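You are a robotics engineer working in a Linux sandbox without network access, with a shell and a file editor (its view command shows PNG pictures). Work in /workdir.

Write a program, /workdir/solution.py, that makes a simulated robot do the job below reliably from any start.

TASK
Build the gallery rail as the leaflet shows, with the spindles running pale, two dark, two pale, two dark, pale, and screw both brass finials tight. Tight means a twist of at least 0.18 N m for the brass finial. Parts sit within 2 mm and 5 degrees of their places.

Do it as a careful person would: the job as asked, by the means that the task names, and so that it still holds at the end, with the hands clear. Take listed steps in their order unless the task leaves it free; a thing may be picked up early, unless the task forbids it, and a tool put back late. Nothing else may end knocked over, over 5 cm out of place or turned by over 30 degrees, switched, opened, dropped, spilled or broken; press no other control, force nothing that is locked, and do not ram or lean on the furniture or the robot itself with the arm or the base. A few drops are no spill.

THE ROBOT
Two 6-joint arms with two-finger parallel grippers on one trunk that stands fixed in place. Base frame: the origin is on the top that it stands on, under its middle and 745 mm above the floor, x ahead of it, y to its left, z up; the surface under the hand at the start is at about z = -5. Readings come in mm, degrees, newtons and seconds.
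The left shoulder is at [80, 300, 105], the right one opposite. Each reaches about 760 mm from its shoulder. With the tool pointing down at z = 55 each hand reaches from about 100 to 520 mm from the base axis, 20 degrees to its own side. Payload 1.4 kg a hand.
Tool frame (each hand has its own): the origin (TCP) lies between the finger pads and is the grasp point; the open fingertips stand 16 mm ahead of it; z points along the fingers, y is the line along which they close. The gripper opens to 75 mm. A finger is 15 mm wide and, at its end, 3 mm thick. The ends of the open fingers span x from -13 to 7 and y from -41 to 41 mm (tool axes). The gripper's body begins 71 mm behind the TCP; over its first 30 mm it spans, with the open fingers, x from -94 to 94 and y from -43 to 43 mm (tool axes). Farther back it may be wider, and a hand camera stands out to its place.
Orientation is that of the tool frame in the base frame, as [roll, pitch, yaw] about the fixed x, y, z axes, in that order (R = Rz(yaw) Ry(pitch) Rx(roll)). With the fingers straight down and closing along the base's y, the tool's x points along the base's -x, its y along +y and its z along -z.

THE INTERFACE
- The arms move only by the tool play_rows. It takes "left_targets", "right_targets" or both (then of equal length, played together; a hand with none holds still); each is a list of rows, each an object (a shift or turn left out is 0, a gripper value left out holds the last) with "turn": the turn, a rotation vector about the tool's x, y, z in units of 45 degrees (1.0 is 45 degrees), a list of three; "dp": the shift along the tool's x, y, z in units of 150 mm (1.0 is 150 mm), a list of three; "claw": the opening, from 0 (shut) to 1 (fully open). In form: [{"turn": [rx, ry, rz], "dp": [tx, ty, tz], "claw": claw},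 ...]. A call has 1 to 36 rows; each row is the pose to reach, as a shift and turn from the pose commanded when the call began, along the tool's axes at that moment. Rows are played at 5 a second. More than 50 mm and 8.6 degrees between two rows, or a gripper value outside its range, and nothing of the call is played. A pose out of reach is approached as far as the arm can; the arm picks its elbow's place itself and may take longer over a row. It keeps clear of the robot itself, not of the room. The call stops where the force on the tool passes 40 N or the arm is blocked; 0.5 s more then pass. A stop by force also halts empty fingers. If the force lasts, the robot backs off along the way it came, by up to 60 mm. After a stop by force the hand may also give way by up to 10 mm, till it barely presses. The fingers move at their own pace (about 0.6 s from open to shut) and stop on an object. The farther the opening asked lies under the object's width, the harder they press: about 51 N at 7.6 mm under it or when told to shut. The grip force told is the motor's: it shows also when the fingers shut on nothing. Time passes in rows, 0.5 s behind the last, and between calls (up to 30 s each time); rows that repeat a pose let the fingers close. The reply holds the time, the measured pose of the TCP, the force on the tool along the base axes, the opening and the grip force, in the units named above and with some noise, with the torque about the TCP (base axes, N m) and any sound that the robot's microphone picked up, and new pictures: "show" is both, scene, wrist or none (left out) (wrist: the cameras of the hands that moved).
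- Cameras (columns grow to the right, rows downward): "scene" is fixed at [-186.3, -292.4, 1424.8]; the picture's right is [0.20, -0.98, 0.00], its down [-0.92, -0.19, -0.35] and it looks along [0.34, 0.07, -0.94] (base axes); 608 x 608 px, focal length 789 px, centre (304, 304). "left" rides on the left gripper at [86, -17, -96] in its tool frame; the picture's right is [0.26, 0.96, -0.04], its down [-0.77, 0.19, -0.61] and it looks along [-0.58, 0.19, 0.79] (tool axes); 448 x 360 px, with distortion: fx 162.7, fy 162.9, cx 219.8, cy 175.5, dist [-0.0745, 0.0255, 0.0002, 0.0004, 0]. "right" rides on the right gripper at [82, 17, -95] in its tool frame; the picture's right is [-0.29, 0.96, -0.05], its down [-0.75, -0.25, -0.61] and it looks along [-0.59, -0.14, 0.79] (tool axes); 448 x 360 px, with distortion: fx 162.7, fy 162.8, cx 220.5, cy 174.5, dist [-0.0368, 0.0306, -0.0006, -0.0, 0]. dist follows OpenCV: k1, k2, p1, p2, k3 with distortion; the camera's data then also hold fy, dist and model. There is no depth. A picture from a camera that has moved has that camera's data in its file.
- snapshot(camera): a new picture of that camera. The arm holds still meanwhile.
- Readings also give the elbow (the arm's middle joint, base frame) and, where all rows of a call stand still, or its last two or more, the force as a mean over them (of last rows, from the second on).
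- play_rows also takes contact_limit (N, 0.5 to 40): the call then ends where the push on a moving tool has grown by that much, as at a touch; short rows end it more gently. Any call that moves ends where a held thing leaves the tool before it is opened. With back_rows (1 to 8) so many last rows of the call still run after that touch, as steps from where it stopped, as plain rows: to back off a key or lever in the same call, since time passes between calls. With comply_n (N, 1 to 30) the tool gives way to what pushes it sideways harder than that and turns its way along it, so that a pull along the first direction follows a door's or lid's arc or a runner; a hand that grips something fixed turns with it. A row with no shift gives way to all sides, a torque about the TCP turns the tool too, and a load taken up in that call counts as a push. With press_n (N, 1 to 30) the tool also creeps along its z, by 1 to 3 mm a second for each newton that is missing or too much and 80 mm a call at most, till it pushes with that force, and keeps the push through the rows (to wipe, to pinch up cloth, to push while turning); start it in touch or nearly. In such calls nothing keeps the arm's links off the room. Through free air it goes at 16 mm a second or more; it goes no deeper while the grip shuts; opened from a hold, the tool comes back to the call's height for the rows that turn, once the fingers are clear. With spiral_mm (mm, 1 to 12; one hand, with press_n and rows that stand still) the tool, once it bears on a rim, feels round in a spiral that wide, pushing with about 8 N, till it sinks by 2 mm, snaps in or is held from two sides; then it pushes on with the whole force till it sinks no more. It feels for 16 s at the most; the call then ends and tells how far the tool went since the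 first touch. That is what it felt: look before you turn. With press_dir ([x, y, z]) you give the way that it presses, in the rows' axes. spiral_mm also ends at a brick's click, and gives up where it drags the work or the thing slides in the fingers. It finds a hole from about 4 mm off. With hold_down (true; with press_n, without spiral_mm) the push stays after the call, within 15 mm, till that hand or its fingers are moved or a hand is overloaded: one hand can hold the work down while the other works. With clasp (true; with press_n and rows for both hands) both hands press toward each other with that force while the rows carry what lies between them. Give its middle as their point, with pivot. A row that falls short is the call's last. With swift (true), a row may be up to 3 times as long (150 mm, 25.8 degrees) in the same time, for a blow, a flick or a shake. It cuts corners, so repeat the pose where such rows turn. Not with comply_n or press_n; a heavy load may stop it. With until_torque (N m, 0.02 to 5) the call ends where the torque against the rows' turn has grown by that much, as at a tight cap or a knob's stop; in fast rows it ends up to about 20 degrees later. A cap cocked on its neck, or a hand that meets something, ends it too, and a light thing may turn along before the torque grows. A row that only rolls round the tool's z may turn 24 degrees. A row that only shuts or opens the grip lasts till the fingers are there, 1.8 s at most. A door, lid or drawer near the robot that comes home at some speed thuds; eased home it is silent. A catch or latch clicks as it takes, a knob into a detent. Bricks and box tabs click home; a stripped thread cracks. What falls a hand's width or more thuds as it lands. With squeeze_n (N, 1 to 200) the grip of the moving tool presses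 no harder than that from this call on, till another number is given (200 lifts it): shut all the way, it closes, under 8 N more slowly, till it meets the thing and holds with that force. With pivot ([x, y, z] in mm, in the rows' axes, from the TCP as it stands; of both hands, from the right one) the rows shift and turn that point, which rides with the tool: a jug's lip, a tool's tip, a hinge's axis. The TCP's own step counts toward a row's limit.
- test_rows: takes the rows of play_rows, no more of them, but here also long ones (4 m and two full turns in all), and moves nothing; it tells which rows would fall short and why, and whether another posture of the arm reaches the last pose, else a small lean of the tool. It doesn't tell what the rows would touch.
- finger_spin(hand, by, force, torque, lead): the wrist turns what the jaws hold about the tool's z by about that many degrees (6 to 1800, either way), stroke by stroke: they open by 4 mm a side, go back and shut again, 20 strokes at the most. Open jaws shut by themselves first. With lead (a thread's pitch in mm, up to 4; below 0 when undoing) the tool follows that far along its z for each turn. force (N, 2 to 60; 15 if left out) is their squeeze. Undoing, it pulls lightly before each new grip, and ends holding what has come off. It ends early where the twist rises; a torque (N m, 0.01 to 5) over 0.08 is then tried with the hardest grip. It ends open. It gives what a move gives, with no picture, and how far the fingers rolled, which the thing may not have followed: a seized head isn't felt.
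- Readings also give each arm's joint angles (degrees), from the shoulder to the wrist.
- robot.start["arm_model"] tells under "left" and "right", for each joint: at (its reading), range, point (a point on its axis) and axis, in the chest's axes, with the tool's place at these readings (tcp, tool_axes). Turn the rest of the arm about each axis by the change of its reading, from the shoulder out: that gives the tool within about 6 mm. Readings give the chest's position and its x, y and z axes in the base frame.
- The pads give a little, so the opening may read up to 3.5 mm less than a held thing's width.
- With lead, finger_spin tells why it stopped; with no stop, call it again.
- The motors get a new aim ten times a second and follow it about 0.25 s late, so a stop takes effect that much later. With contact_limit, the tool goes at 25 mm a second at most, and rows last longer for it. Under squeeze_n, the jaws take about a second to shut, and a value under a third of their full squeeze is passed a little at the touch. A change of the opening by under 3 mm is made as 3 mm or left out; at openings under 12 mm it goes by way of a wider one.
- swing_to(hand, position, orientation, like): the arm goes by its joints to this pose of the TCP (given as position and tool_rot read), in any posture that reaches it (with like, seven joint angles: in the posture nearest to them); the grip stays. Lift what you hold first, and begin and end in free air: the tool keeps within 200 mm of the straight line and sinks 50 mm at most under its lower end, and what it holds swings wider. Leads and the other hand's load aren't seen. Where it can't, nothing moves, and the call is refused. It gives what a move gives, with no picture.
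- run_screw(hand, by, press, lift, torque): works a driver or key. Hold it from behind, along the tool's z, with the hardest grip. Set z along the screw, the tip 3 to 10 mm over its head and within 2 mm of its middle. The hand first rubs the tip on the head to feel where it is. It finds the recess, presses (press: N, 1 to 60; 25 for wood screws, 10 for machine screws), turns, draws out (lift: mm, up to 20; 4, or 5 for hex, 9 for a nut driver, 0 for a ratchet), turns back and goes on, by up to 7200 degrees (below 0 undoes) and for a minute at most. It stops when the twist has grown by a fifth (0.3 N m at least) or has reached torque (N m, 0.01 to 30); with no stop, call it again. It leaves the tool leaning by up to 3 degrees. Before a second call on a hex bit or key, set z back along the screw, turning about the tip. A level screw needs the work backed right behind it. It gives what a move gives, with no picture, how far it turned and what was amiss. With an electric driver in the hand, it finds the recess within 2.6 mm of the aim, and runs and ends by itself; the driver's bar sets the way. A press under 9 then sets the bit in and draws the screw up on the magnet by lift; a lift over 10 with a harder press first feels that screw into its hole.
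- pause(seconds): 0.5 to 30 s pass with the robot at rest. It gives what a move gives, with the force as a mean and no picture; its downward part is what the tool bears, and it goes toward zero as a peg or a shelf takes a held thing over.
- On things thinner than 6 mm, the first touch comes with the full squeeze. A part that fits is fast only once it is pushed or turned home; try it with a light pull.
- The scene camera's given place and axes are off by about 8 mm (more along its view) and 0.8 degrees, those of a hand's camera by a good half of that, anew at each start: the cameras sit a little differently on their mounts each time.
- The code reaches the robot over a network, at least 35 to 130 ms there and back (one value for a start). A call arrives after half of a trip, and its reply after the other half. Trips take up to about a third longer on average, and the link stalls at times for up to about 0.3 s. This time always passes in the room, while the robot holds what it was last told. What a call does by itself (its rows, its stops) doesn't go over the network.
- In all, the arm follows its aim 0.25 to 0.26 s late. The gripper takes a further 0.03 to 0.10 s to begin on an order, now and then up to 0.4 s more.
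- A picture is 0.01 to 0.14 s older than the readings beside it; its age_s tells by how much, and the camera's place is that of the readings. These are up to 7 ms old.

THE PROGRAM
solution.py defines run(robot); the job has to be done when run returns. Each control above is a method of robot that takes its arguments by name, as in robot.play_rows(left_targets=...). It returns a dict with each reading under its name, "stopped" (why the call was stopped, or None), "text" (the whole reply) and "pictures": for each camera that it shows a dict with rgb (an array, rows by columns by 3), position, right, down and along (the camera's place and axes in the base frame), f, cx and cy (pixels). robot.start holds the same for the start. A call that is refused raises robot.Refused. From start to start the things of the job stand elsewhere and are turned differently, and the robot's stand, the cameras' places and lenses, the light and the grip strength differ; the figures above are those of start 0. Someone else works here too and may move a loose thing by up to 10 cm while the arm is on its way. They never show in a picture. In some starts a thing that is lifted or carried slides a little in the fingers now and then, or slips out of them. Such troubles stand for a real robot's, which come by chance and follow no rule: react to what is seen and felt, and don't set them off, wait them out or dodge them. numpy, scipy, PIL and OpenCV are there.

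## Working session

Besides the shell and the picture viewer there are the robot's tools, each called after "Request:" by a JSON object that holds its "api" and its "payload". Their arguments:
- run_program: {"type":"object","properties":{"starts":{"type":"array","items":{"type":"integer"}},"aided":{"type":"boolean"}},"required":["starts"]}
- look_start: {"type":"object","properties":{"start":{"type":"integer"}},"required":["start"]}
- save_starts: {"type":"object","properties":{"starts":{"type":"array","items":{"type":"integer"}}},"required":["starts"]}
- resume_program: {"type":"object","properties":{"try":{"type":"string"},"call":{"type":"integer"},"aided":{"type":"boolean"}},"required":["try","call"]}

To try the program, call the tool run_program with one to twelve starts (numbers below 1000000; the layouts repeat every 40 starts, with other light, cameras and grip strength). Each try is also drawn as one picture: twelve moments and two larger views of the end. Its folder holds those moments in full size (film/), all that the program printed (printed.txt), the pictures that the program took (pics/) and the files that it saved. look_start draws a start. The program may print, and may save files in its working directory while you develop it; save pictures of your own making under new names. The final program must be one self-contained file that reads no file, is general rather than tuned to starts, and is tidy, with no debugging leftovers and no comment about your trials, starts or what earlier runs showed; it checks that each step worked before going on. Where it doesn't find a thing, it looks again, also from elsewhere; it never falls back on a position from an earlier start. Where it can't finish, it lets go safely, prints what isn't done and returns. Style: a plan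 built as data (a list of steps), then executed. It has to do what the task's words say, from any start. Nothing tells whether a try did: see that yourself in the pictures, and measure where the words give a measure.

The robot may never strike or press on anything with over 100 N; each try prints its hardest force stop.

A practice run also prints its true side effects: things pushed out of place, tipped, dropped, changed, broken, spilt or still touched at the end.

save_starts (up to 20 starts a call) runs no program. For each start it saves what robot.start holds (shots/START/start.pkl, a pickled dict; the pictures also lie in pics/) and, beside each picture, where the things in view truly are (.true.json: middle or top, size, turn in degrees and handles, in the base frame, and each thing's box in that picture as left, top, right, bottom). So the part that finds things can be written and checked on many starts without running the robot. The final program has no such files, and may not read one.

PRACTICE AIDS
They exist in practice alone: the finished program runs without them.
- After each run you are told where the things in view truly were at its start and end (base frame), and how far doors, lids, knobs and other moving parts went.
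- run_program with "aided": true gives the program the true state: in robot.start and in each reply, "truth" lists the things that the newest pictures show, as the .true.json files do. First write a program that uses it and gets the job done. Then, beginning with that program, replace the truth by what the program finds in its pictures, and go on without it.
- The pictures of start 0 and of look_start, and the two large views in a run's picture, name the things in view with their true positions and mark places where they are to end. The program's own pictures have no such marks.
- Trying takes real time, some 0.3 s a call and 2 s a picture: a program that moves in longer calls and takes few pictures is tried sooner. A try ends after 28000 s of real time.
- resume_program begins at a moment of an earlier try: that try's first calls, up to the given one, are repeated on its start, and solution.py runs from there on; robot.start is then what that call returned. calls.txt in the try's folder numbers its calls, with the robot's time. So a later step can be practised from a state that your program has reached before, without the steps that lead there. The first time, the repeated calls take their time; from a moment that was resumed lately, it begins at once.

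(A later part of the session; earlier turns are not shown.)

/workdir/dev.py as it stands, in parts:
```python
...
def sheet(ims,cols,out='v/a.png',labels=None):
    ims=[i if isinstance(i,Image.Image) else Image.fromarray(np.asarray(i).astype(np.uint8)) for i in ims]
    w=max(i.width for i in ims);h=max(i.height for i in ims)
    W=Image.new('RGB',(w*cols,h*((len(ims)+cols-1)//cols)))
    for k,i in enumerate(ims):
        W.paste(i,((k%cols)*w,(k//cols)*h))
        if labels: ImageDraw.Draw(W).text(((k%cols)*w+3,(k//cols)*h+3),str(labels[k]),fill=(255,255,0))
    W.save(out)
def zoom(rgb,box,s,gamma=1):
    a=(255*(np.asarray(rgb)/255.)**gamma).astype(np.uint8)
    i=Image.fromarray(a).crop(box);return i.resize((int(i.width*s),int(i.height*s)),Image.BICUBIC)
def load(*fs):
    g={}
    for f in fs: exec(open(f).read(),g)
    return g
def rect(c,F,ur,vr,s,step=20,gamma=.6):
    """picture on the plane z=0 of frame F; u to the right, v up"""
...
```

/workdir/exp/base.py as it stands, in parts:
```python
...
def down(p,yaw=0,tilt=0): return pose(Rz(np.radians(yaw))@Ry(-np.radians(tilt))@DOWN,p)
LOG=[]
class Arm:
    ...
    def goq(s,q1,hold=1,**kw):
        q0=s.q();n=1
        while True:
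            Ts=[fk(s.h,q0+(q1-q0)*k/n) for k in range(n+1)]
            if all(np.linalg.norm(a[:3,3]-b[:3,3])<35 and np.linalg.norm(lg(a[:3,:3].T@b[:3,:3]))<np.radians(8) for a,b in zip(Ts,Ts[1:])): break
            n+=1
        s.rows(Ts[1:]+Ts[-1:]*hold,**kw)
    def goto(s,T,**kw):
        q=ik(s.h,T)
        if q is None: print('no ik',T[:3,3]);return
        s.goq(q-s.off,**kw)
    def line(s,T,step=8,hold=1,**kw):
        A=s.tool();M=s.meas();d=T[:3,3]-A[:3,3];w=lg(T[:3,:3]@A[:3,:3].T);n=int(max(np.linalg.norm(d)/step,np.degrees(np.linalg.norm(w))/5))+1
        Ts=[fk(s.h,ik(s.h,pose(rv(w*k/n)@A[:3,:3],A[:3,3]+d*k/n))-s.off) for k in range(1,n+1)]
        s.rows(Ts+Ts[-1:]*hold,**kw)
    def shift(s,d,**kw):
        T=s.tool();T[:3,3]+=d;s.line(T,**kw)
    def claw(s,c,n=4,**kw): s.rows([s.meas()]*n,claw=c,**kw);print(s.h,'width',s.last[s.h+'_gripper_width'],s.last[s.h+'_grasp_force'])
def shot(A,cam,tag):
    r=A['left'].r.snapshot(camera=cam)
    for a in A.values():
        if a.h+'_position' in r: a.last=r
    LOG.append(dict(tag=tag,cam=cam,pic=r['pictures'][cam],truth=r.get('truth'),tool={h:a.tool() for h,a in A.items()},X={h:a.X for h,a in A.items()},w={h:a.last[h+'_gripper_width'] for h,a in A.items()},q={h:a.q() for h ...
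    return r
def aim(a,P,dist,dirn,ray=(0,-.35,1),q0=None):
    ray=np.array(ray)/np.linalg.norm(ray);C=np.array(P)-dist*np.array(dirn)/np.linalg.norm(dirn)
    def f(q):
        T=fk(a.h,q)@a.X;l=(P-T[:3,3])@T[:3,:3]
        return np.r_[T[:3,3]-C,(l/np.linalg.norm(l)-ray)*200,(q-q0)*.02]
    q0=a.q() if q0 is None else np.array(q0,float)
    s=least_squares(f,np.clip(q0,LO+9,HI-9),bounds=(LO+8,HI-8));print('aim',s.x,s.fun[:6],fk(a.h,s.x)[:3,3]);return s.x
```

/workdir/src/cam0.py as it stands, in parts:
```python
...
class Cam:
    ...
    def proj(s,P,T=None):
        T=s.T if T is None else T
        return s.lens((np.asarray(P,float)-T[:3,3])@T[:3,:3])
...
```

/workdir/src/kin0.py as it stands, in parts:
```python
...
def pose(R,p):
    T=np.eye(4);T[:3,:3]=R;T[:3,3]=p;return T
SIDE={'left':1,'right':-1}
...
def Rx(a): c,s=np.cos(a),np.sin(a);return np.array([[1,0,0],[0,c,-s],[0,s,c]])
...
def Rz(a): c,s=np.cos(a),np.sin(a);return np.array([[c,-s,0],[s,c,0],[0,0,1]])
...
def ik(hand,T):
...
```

View /workdir/v/a.png

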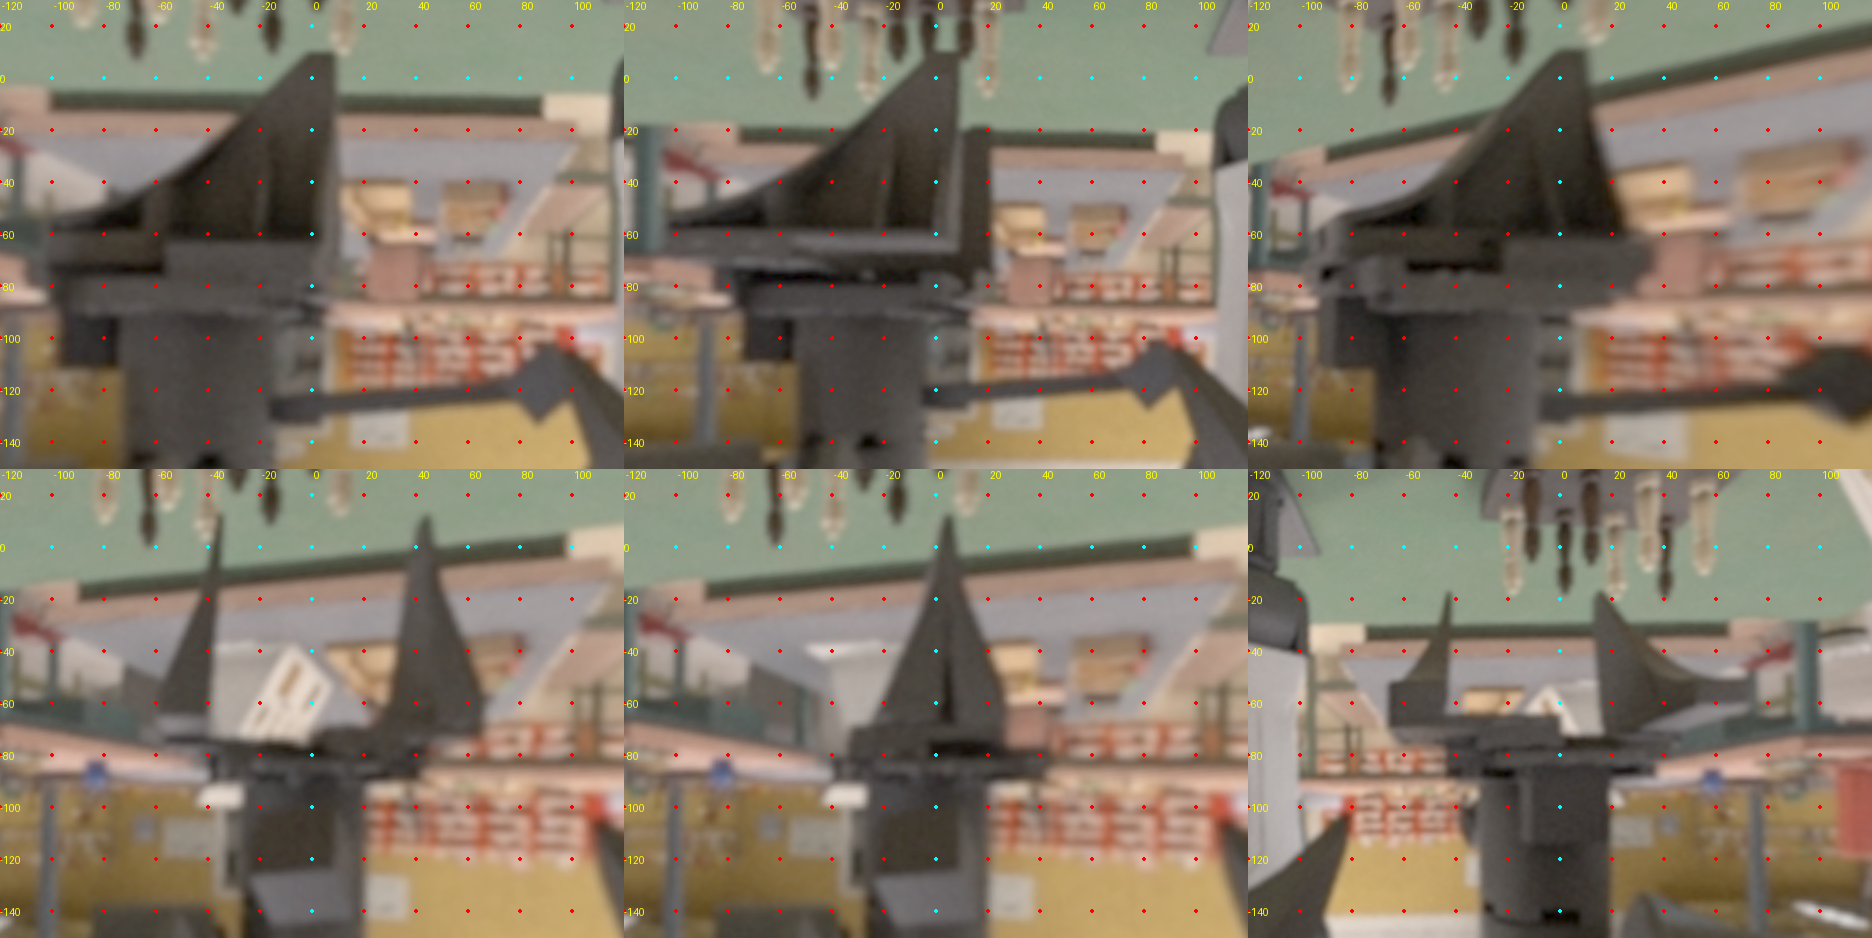

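```bash
cd /workdir; cat > exp/e3.py <<'E'
def camat(a,C,yaw,tilt):
    T=down([0,0,0],yaw,tilt);T[:3,3]=np.array(C)-(T@a.X)[:3,3];return T
def peek(A,a,P,d,z,yaw,tilt,tag,up=70):
    u=Rz(np.radians(yaw))[:,0];T=camat(a,np.r_[P,z]-d*u,yaw,tilt);U=T.copy();U[2,3]+=up
    if ik(a.h,T) is None or ik(a.h,U) is None: print('unreach',tag);return
    a.goto(U);a.line(T,contact_limit=12);shot(A,a.h,tag);a.line(U)
def run(robot):
    A={h:Arm(robot,h) for h in SIDE};L,R=A['left'],A['right']
    L.goto(down([350,300,160],0,8));R.goto(down([300,-300,170],0,8))
    peek(A,L,[281,293],70,72,5,62,'sp1');peek(A,L,[288,244],70,72,-15,62,'sp2')
    peek(A,L,[329,92],60,110,-35,60,'rod');
    L.goto(down([400,100,200],-20,55));shot(A,'left','leaf1')
    L.goto(down([450,100,170],-15,50));shot(A,'left','leaf2')
    L.goto(down([250,400,170],20,8))
    R.goto(down([450,-40,170],20,50));shot(A,'right','leaf3')
    R.goto(down([300,-300,200],0,30))
    peek(A,R,[295,-523],50,40,-45,48,'f1',110);peek(A,R,[295,-523],50,40,-100,48,'f2',110);peek(A,R,[295,-523],55,40,0,48,'f3',110)
    peek(A,R,[278,-424],90,58,-40,66,'p1');
    R.goto(down([270,-424,130],-60,0));shot(A,'right','p2');R.line(down([278,-424,62],-60,0),contact_limit=10);R.claw(0,squeeze_n=25);shot(A,'right','p3')
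    R.shift([0,0,80]);shot(A,'right','p4');R.line(down([278,-424,63],-60,0),contact_limit=6);R.claw(1);R.shift([0,0,80])
    R.goto(down([214,-57,80],88,0),claw=.6);shot(A,'right','r1');R.line(down([214,-57,16],88,0),contact_limit=10);R.claw(0,squeeze_n=50);shot(A,'right','r2')
    R.shift([0,0,140]);shot(A,'right','r3')
    peek(A,L,[214,80],110,70,-75,80,'under',10);
    L.goto(down([250,400,170],20,8))
    R.line(down([214,-57,17],88,0),contact_limit=6);R.claw(.6);R.shift([0,0,80])
    pickle.dump(LOG,open('log.pkl','wb'))
E
cat src/kin0.py src/cam0.py exp/base.py exp/e3.py > solution.py
cat > t.py <<'E'
exec(open('solution.py').read())
class Rb: start=pickle.load(open('shots/9/start.pkl','rb'))
L=Arm(Rb,'left')
for d,z,yaw,tilt in((110,70,-75,80),(60,50,-40,70),(80,40,-30,60),(100,50,-10,70)):
    u=Rz(np.radians(yaw))[:,0];T=camat(L,np.r_[214,80,z]-d*u,yaw,tilt);print(T[:3,3],ik('left',T))
E
python3 t.py
```

```text
[225.57  90.97 131.82] [ 24.94 -49.18 165.29 -10.75  40.97 -11.71]
[262.52  57.58  93.1 ] [ 58.11 -30.95 161.48 -19.57 106.99   6.38]
[253.37  73.45  63.07] [ 62.09 -26.65 157.51  -6.6  117.39  17.41]
[227.83  91.79  93.1 ] [ 81.1  -26.3  152.19  12.44 152.75  44.97]
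```

```bash
cd /workdir; python3 - <<'E'
s=open('exp/e3.py').read()
s=s.replace("""    peek(A,L,[214,80],110,70,-75,80,'under',10);
""","""    R.goto(down([260,-20,160],88,0));R.goto(pose(Rx(np.radians(70))@down([0,0,0],0)[:3,:3],[330,-10,220]));print(R.last['text']);shot(A,'right','r4')
    L.goq(aim(L,[380,-10,220],220,[0,-1,.05],ray=(0,-.3,1),q0=[50,-20,130,0,60,20])-L.off,hold=4);print(L.last['text']);shot(A,'left','under')
""").replace("""    R.line(down([214,-57,17]""","""    R.goto(down([260,-20,160],88,0));R.goto(down([214,-57,150],88,0));R.line(down([214,-57,17]""")
open('exp/e3.py','w').write(s)
E
cat src/kin0.py src/cam0.py exp/base.py exp/e3.py > solution.py
cat > t.py <<'E'
exec(open('solution.py').read())
class Rb: start=pickle.load(open('shots/9/start.pkl','rb'))
L=Arm(Rb,'left')
T=pose(Rx(np.radians(70))@down([0,0,0],0)[:3,:3],[330,-10,220]);print(T,ik('right',T),ik('right',down([260,-20,160],88,0)),ik('right',down([214,-57,16],88,0)))
aim(L,[380,-10,220],220,[0,-1,.05],ray=(0,-.3,1),q0=[50,-20,130,0,60,20])
E
python3 t.py
```

```text
[[ -1.     0.     0.   330.  ]
 [  0.     0.34   0.94 -10.  ]
 [  0.     0.94  -0.34 220.  ]
 [  0.     0.     0.     1.  ]] [ 23.07   3.95 109.19  19.75  30.17  51.23] None [ 61.54  16.63 110.89  52.48  90.   -26.46]
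aim [ 17.78 -24.74 128.81  14.7   37.59 -79.67] [-0.02 -0.01 -0.01 -0.02  0.01  0.  ] [353.37  95.3  235.55]
```

```bash
cd /workdir; python3 - <<'E'
s=open('exp/e3.py').read()
s=s.replace("R.goto(down([260,-20,160],88,0));R.goto(pose(Rx","R.goq(np.array([55,-10,85,80,90,-10]));R.goq(np.array([30,-10,85,70,70,35]));R.goto(pose(Rx").replace("R.goto(down([260,-20,160],88,0));R.goto(down([214,-57,150]","R.goq(np.array([30,-10,85,70,70,35]));R.goq(np.array([55,-10,85,80,90,-10]));R.goto(down([214,-57,150]")
open('exp/e3.py','w').write(s)
E
cat src/kin0.py src/cam0.py exp/base.py exp/e3.py > solution.py
```

```text
(no output)
```

Request:
{"api": "run_program", "payload": {"starts": [9], "aided": true}}

```text
start 9: the program ran to its end; ended at 157 s after 68 calls; force stops 0; side effects: none; picture: runs/007_start9/film.png
truly, at the start (base frame, mm): ash spindle middle [418.0, 261.0, 45.0], turned -145.0 degrees; walnut spindle middle [331.0, 249.0, 45.0], turned -55.0 degrees; walnut spindle middle [288.0, 244.0, 45.0], turned -119.0 degrees; ash spindle middle [368.0, 305.0, 45.0], turned 48.0 degrees; ash spindle middle [281.0, 293.0, 45.0], turned 54.0 degrees; walnut spindle middle [412.0, 310.0, 45.0], turned -163.0 degrees; walnut spindle middle [325.0, 299.0, 45.0], turned -108.0 degrees; ash spindle middle [375.0, 255.0, 45.0], turned -154.0 degrees; gallery post middle [278.0, -424.0, 33.0], turned -60.0 degrees; gallery post middle [432.0, -207.0, 33.0], turned -142.0 degrees; top rail middle [214.0, -57.0, 3.0], turned 88.0 degrees; brass finial middle [295.0, -523.0, 8.0], turned -8.0 degrees; brass finial middle [282.0, -363.0, 8.0], turned -25.0 degrees; spindle block middle [350.0, 277.0, 7.0], turned -83.0 degrees; post block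 middle [488.0, -451.0, 7.0], turned -35.0 degrees; gallery rail leaflet middle [605.0, 42.0, 127.0], turned -86.0 degrees
truly, at the end (base frame, mm): ash spindle middle [418.0, 261.0, 45.0], turned -145.0 degrees; walnut spindle middle [331.0, 249.0, 45.0], turned -55.0 degrees; walnut spindle middle [288.0, 244.0, 45.0], turned -119.0 degrees; ash spindle middle [368.0, 305.0, 45.0], turned 48.0 degrees; ash spindle middle [281.0, 293.0, 45.0], turned 54.0 degrees; walnut spindle middle [412.0, 310.0, 45.0], turned -163.0 degrees; walnut spindle middle [325.0, 299.0, 45.0], turned -108.0 degrees; ash spindle middle [375.0, 255.0, 45.0], turned -154.0 degrees; gallery post middle [287.0, -420.0, 33.0], turned -60.0 degrees; gallery post middle [432.0, -207.0, 33.0], turned -142.0 degrees; top rail middle [216.0, -57.0, 3.0], turned 89.0 degrees; brass finial middle [295.0, -523.0, 8.0], turned -8.0 degrees; brass finial middle [282.0, -363.0, 8.0], turned -25.0 degrees; spindle block middle [350.0, 277.0, 7.0], turned -83.0 degrees; gallery rail leaflet middle [605.0, 42.0, 127.0], turned -86.0 degrees
right width 23.5 24.4
right width 74.6 0.1
right width 25.4 49.5
clock: 128.6
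left_position: [247.4, 394.7, 170.8]
left_tool_rot: [-178.0, 7.3, -153.0]
left_contact_force: [0.1, -0.9, -0.2]
left_torque: [0.01, 0.01, 0.03]
left_gripper_width: 74.9
left_grasp_force: 0.0
left_joint angles: [-28.2, -9.6, 0.0, 102.1, 80.3, 87.9, -1.2]
left_elbow: [39.1, 289.1, 365.0]
right_position: [329.6, -5.0, 232.6]
right_tool_rot: [108.8, 0.3, 179.8]
right_contact_force: [-0.5, 0.0, 0.2]
right_torque: [0.0, 0.0, 0.0]
right_gripper_width: 25.4
right_grasp_force: 49.3
right_joint angles: [23.8, 3.3, 0.0, 108.4, 18.3, 30.2, 53.7]
right_elbow: [92.1, -285.9, 368.8]
right joints allow a turn about the tool's z of: [60.0, -180.0]
chest position: [-0.0, 0.1, 105.0]
chest axes: [[1.0, 0.0, 0.0], [0.0, 1.0, 0.0], [0.0, 0.0, 1.0]]
aim [ 17.78 -24.74 128.81  14.7   37.59 -79.67] [-0.02 -0.01 -0.01 -0.02  0.01  0.  ] [353.37  95.3  235.55]
clock: 134.2
left_position: [349.4, 102.4, 236.0]
left_tool_rot: [111.5, 37.6, 29.9]
left_contact_force: [0.3, 0.0, 0.3]
left_mean force: [0.59, 0.64, -0.19]
left_torque: [-0.01, 0.01, -0.04]
left_gripper_width: 74.9
left_grasp_force: 0.1
left_joint angles: [16.2, -25.5, 0.0, 128.3, 16.5, 36.3, -74.8]
left_elbow: [-29.9, 326.1, 343.0]
right_position: [329.6, -5.0, 232.6]
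right_tool_rot: [108.8, 0.4, 179.8]
right_contact_force: [0.3, 0.5, -0.5]
right_mean force: [0.16, 0.13, -0.7]
right_torque: [-0.05, 0.01, 0.0]
right_gripper_width: 25.4
right_grasp_force: 49.8
right_joint angles: [23.8, 3.3, 0.0, 108.4, 18.3, 30.2, 53.7]
right_elbow: [92.1, -285.9, 368.8]
left joints allow a turn about the tool's z of: [40.0, -200.0]
chest position: [-0.0, 0.1, 105.0]
chest axes: [[1.0, 0.0, 0.0], [0.0, 1.0, 0.0], [0.0, 0.0, 1.0]]
right width 45.6 0.0
```

```bash
cd /workdir; python3 -c "
from dev import *
import glob
L=pickle.load(open(sorted(glob.glob('runs/*/log.pkl'))[-1],'rb'))
sheet([e['pic']['rgb'] for e in L],4,labels=[e['tag'] for e in L])
"
```

```text
(no output)
```

View /workdir/v/a.png

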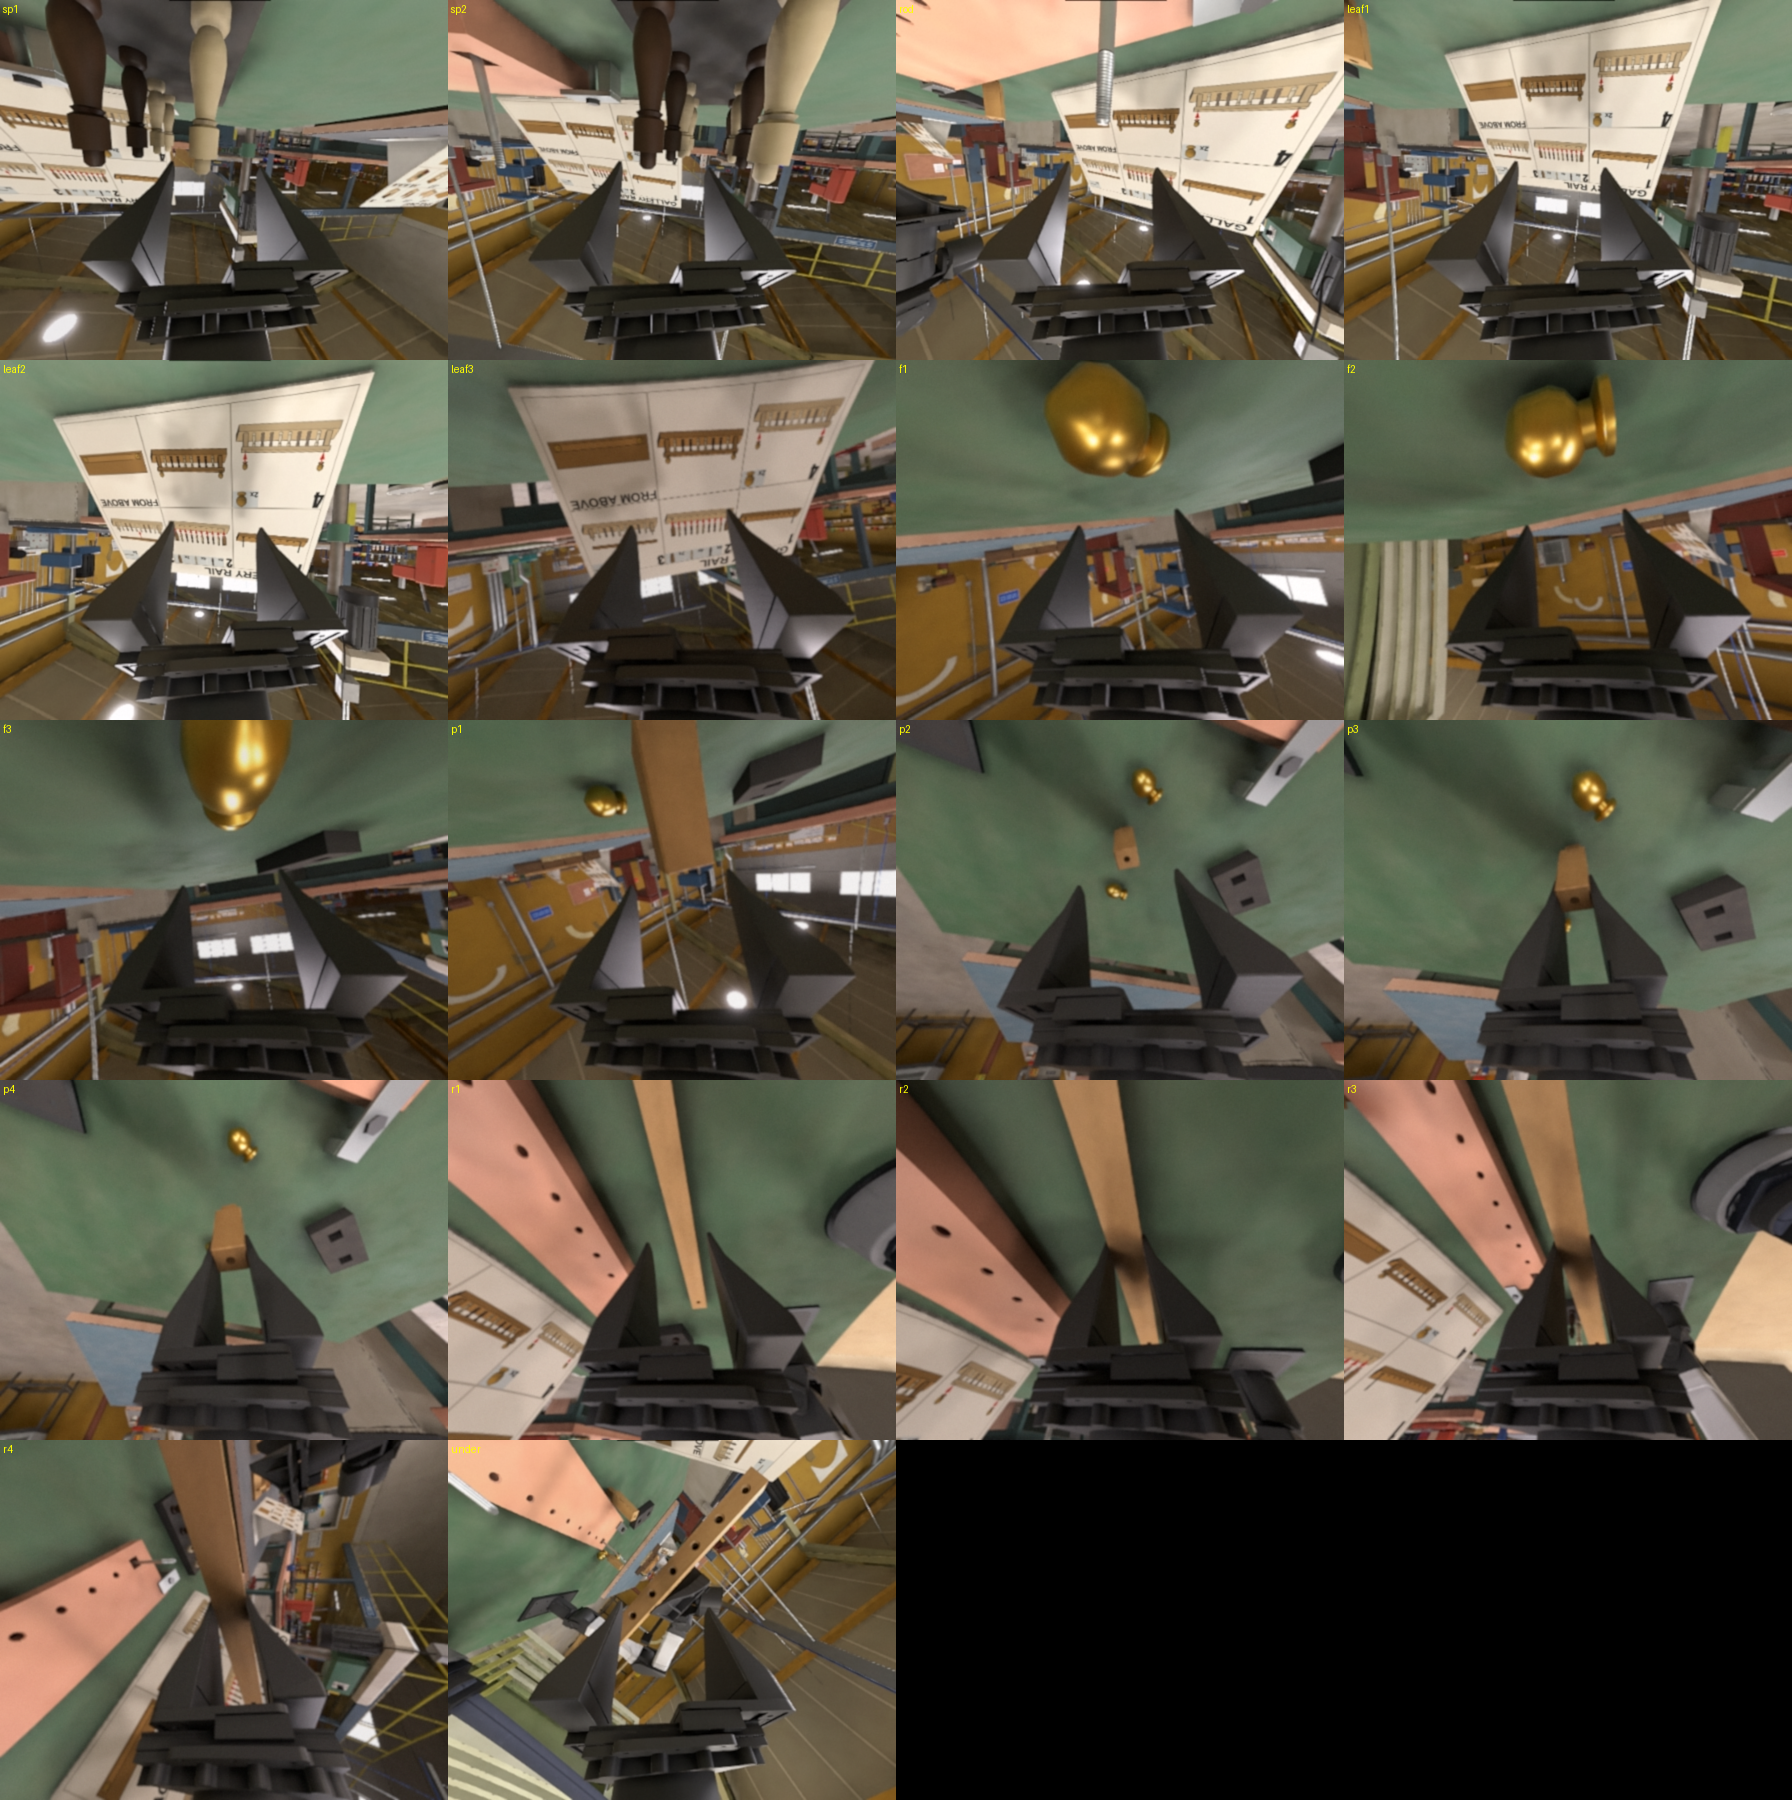

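```bash
cd /workdir; cat > t.py <<'E'
from dev import *
globals().update(load('src/kin0.py','src/cam0.py','exp/base.py'))
L={e['tag']:e for e in pickle.load(open('runs/007_start9/log.pkl','rb'))}
def V(t,P,ur,vr,s,step=5,n=None):
    e=L[t];h=e['cam'];c=Cam(e['pic'],e['tool'][h]@e['X'][h])
    d=np.r_[P,0]-c.T[:3,3] if n is None else np.array(n,float);d[2]=0;d/=np.linalg.norm(d);print(t,c.T[:3,3],d)
    F=pose(np.array([np.cross(d,[0,0,1]),[0,0,1],-d]).T,np.r_[P,0])
    return rect(c,F,ur,vr,s,step,.8)
sheet([V('sp1',[281,293],(-20,20),(10,100),10),V('sp2',[288,244],(-20,20),(10,100),10),V('rod',[329,92],(-20,20),(40,130),10),V('f2',[295,-523],(-28,28),(-15,35),10,n=Rz(np.radians(-98))[:,0])],4)
E
python3 t.py
```

```text
sp1 [211.68 286.07  71.78] [1.  0.1 0. ]
sp2 [222.32 262.15  74.88] [ 0.96 -0.27  0.  ]
rod [281.94 124.25 114.02] [ 0.82 -0.57  0.  ]
f2 [ 305.41 -474.16   42.76] [-0.14 -0.99  0.  ]
```

View /workdir/v/a.png

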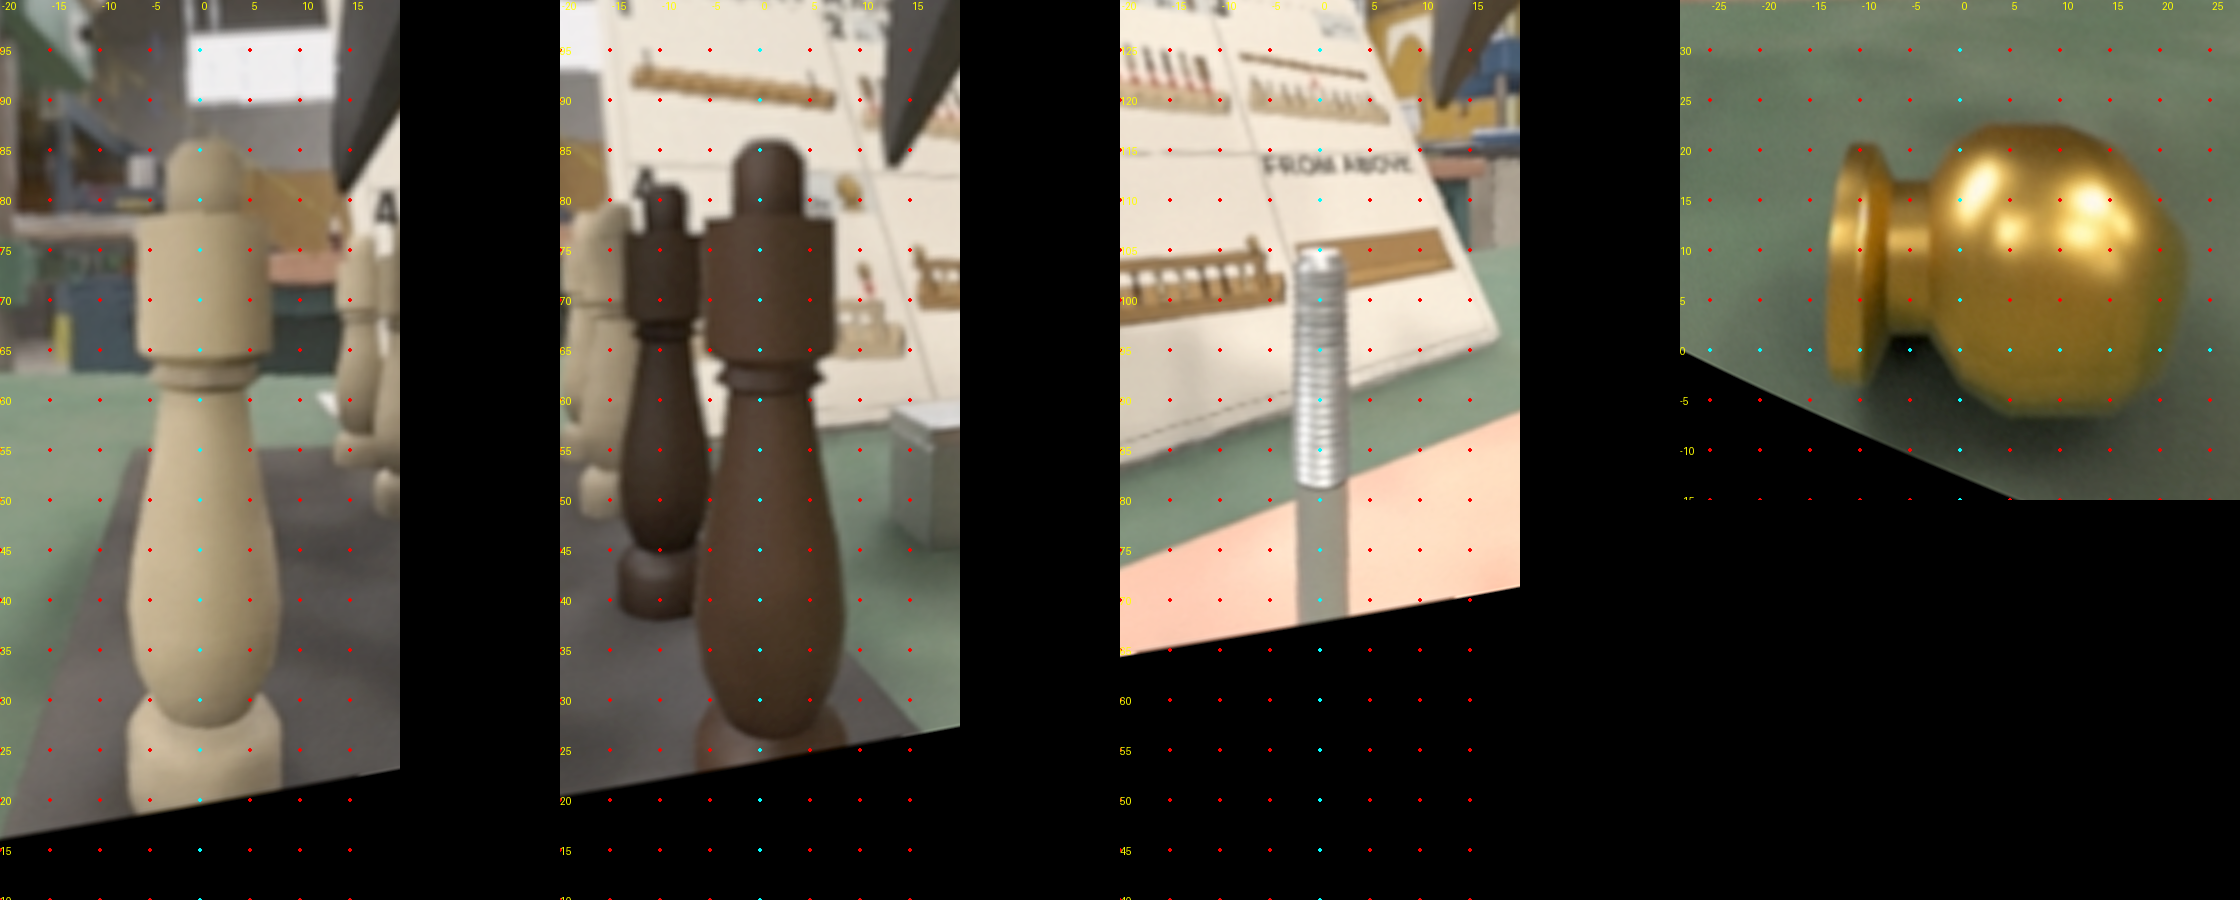

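```bash
cd /workdir; cat > t.py <<'E'
from dev import *
globals().update(load('src/kin0.py','src/cam0.py','exp/base.py'))
L={e['tag']:e for e in pickle.load(open('runs/007_start9/log.pkl','rb'))}
ims=[]
for t,box in(('p2',(190,80,270,190)),('p3',(190,100,270,210)),('p4',(190,100,270,210))):
    e=L[t];h=e['cam'];c=Cam(e['pic'],e['tool'][h]@e['X'][h]);im=zoom(c.rgb,box,6);d=ImageDraw.Draw(im)
    tr=[x for x in e['truth'] if x['name']=='gallery post'][0];print(tr,e['tool'][h][:3,3])
    B=pose(Rz(np.radians(tr['yaw'])),tr['centre'])
    for hw,z in((12,38.5),(12,-21.5),(8,-38.5)):
        uv=(c.proj(np.array([[1,1,0],[1,-1,0],[-1,-1,0],[-1,1,0],[1,1,0]])*hw@B[:3,:3].T+B[:3,3]+[0,0,z])+.5-box[:2])*6
        d.line([tuple(p) for p in uv],fill=(0,255,255))
    ims.append(im)
s=pickle.load(open('shots/7/start.pkl','rb'));ims.append(zoom(s['pictures']['scene']['rgb'],(330,355,400,450),6.8))
sheet(ims,4)
E
python3 t.py
```

```text
{'name': 'gallery post', 'centre': [278.0, -424.0, 33.0], 'size': [24.0, 24.0, 77.0], 'yaw': -60.0, 'tilt': 0, 'foot_top_z': [-5.0, 72.0]} [ 268.69 -423.97  131.59]
{'name': 'gallery post', 'centre': [285.0, -419.0, 34.0], 'size': [24.0, 24.0, 77.0], 'yaw': -60.0, 'tilt': 1, 'foot_top_z': [-5.0, 72.0]} [ 278.33 -423.43   62.79]
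{'name': 'gallery post', 'centre': [284.0, -419.0, 111.0], 'size': [24.0, 24.0, 77.0], 'yaw': -60.0, 'tilt': 1, 'foot_top_z': [72.0, 150.0]} [ 278.76 -423.39  139.8 ]
```

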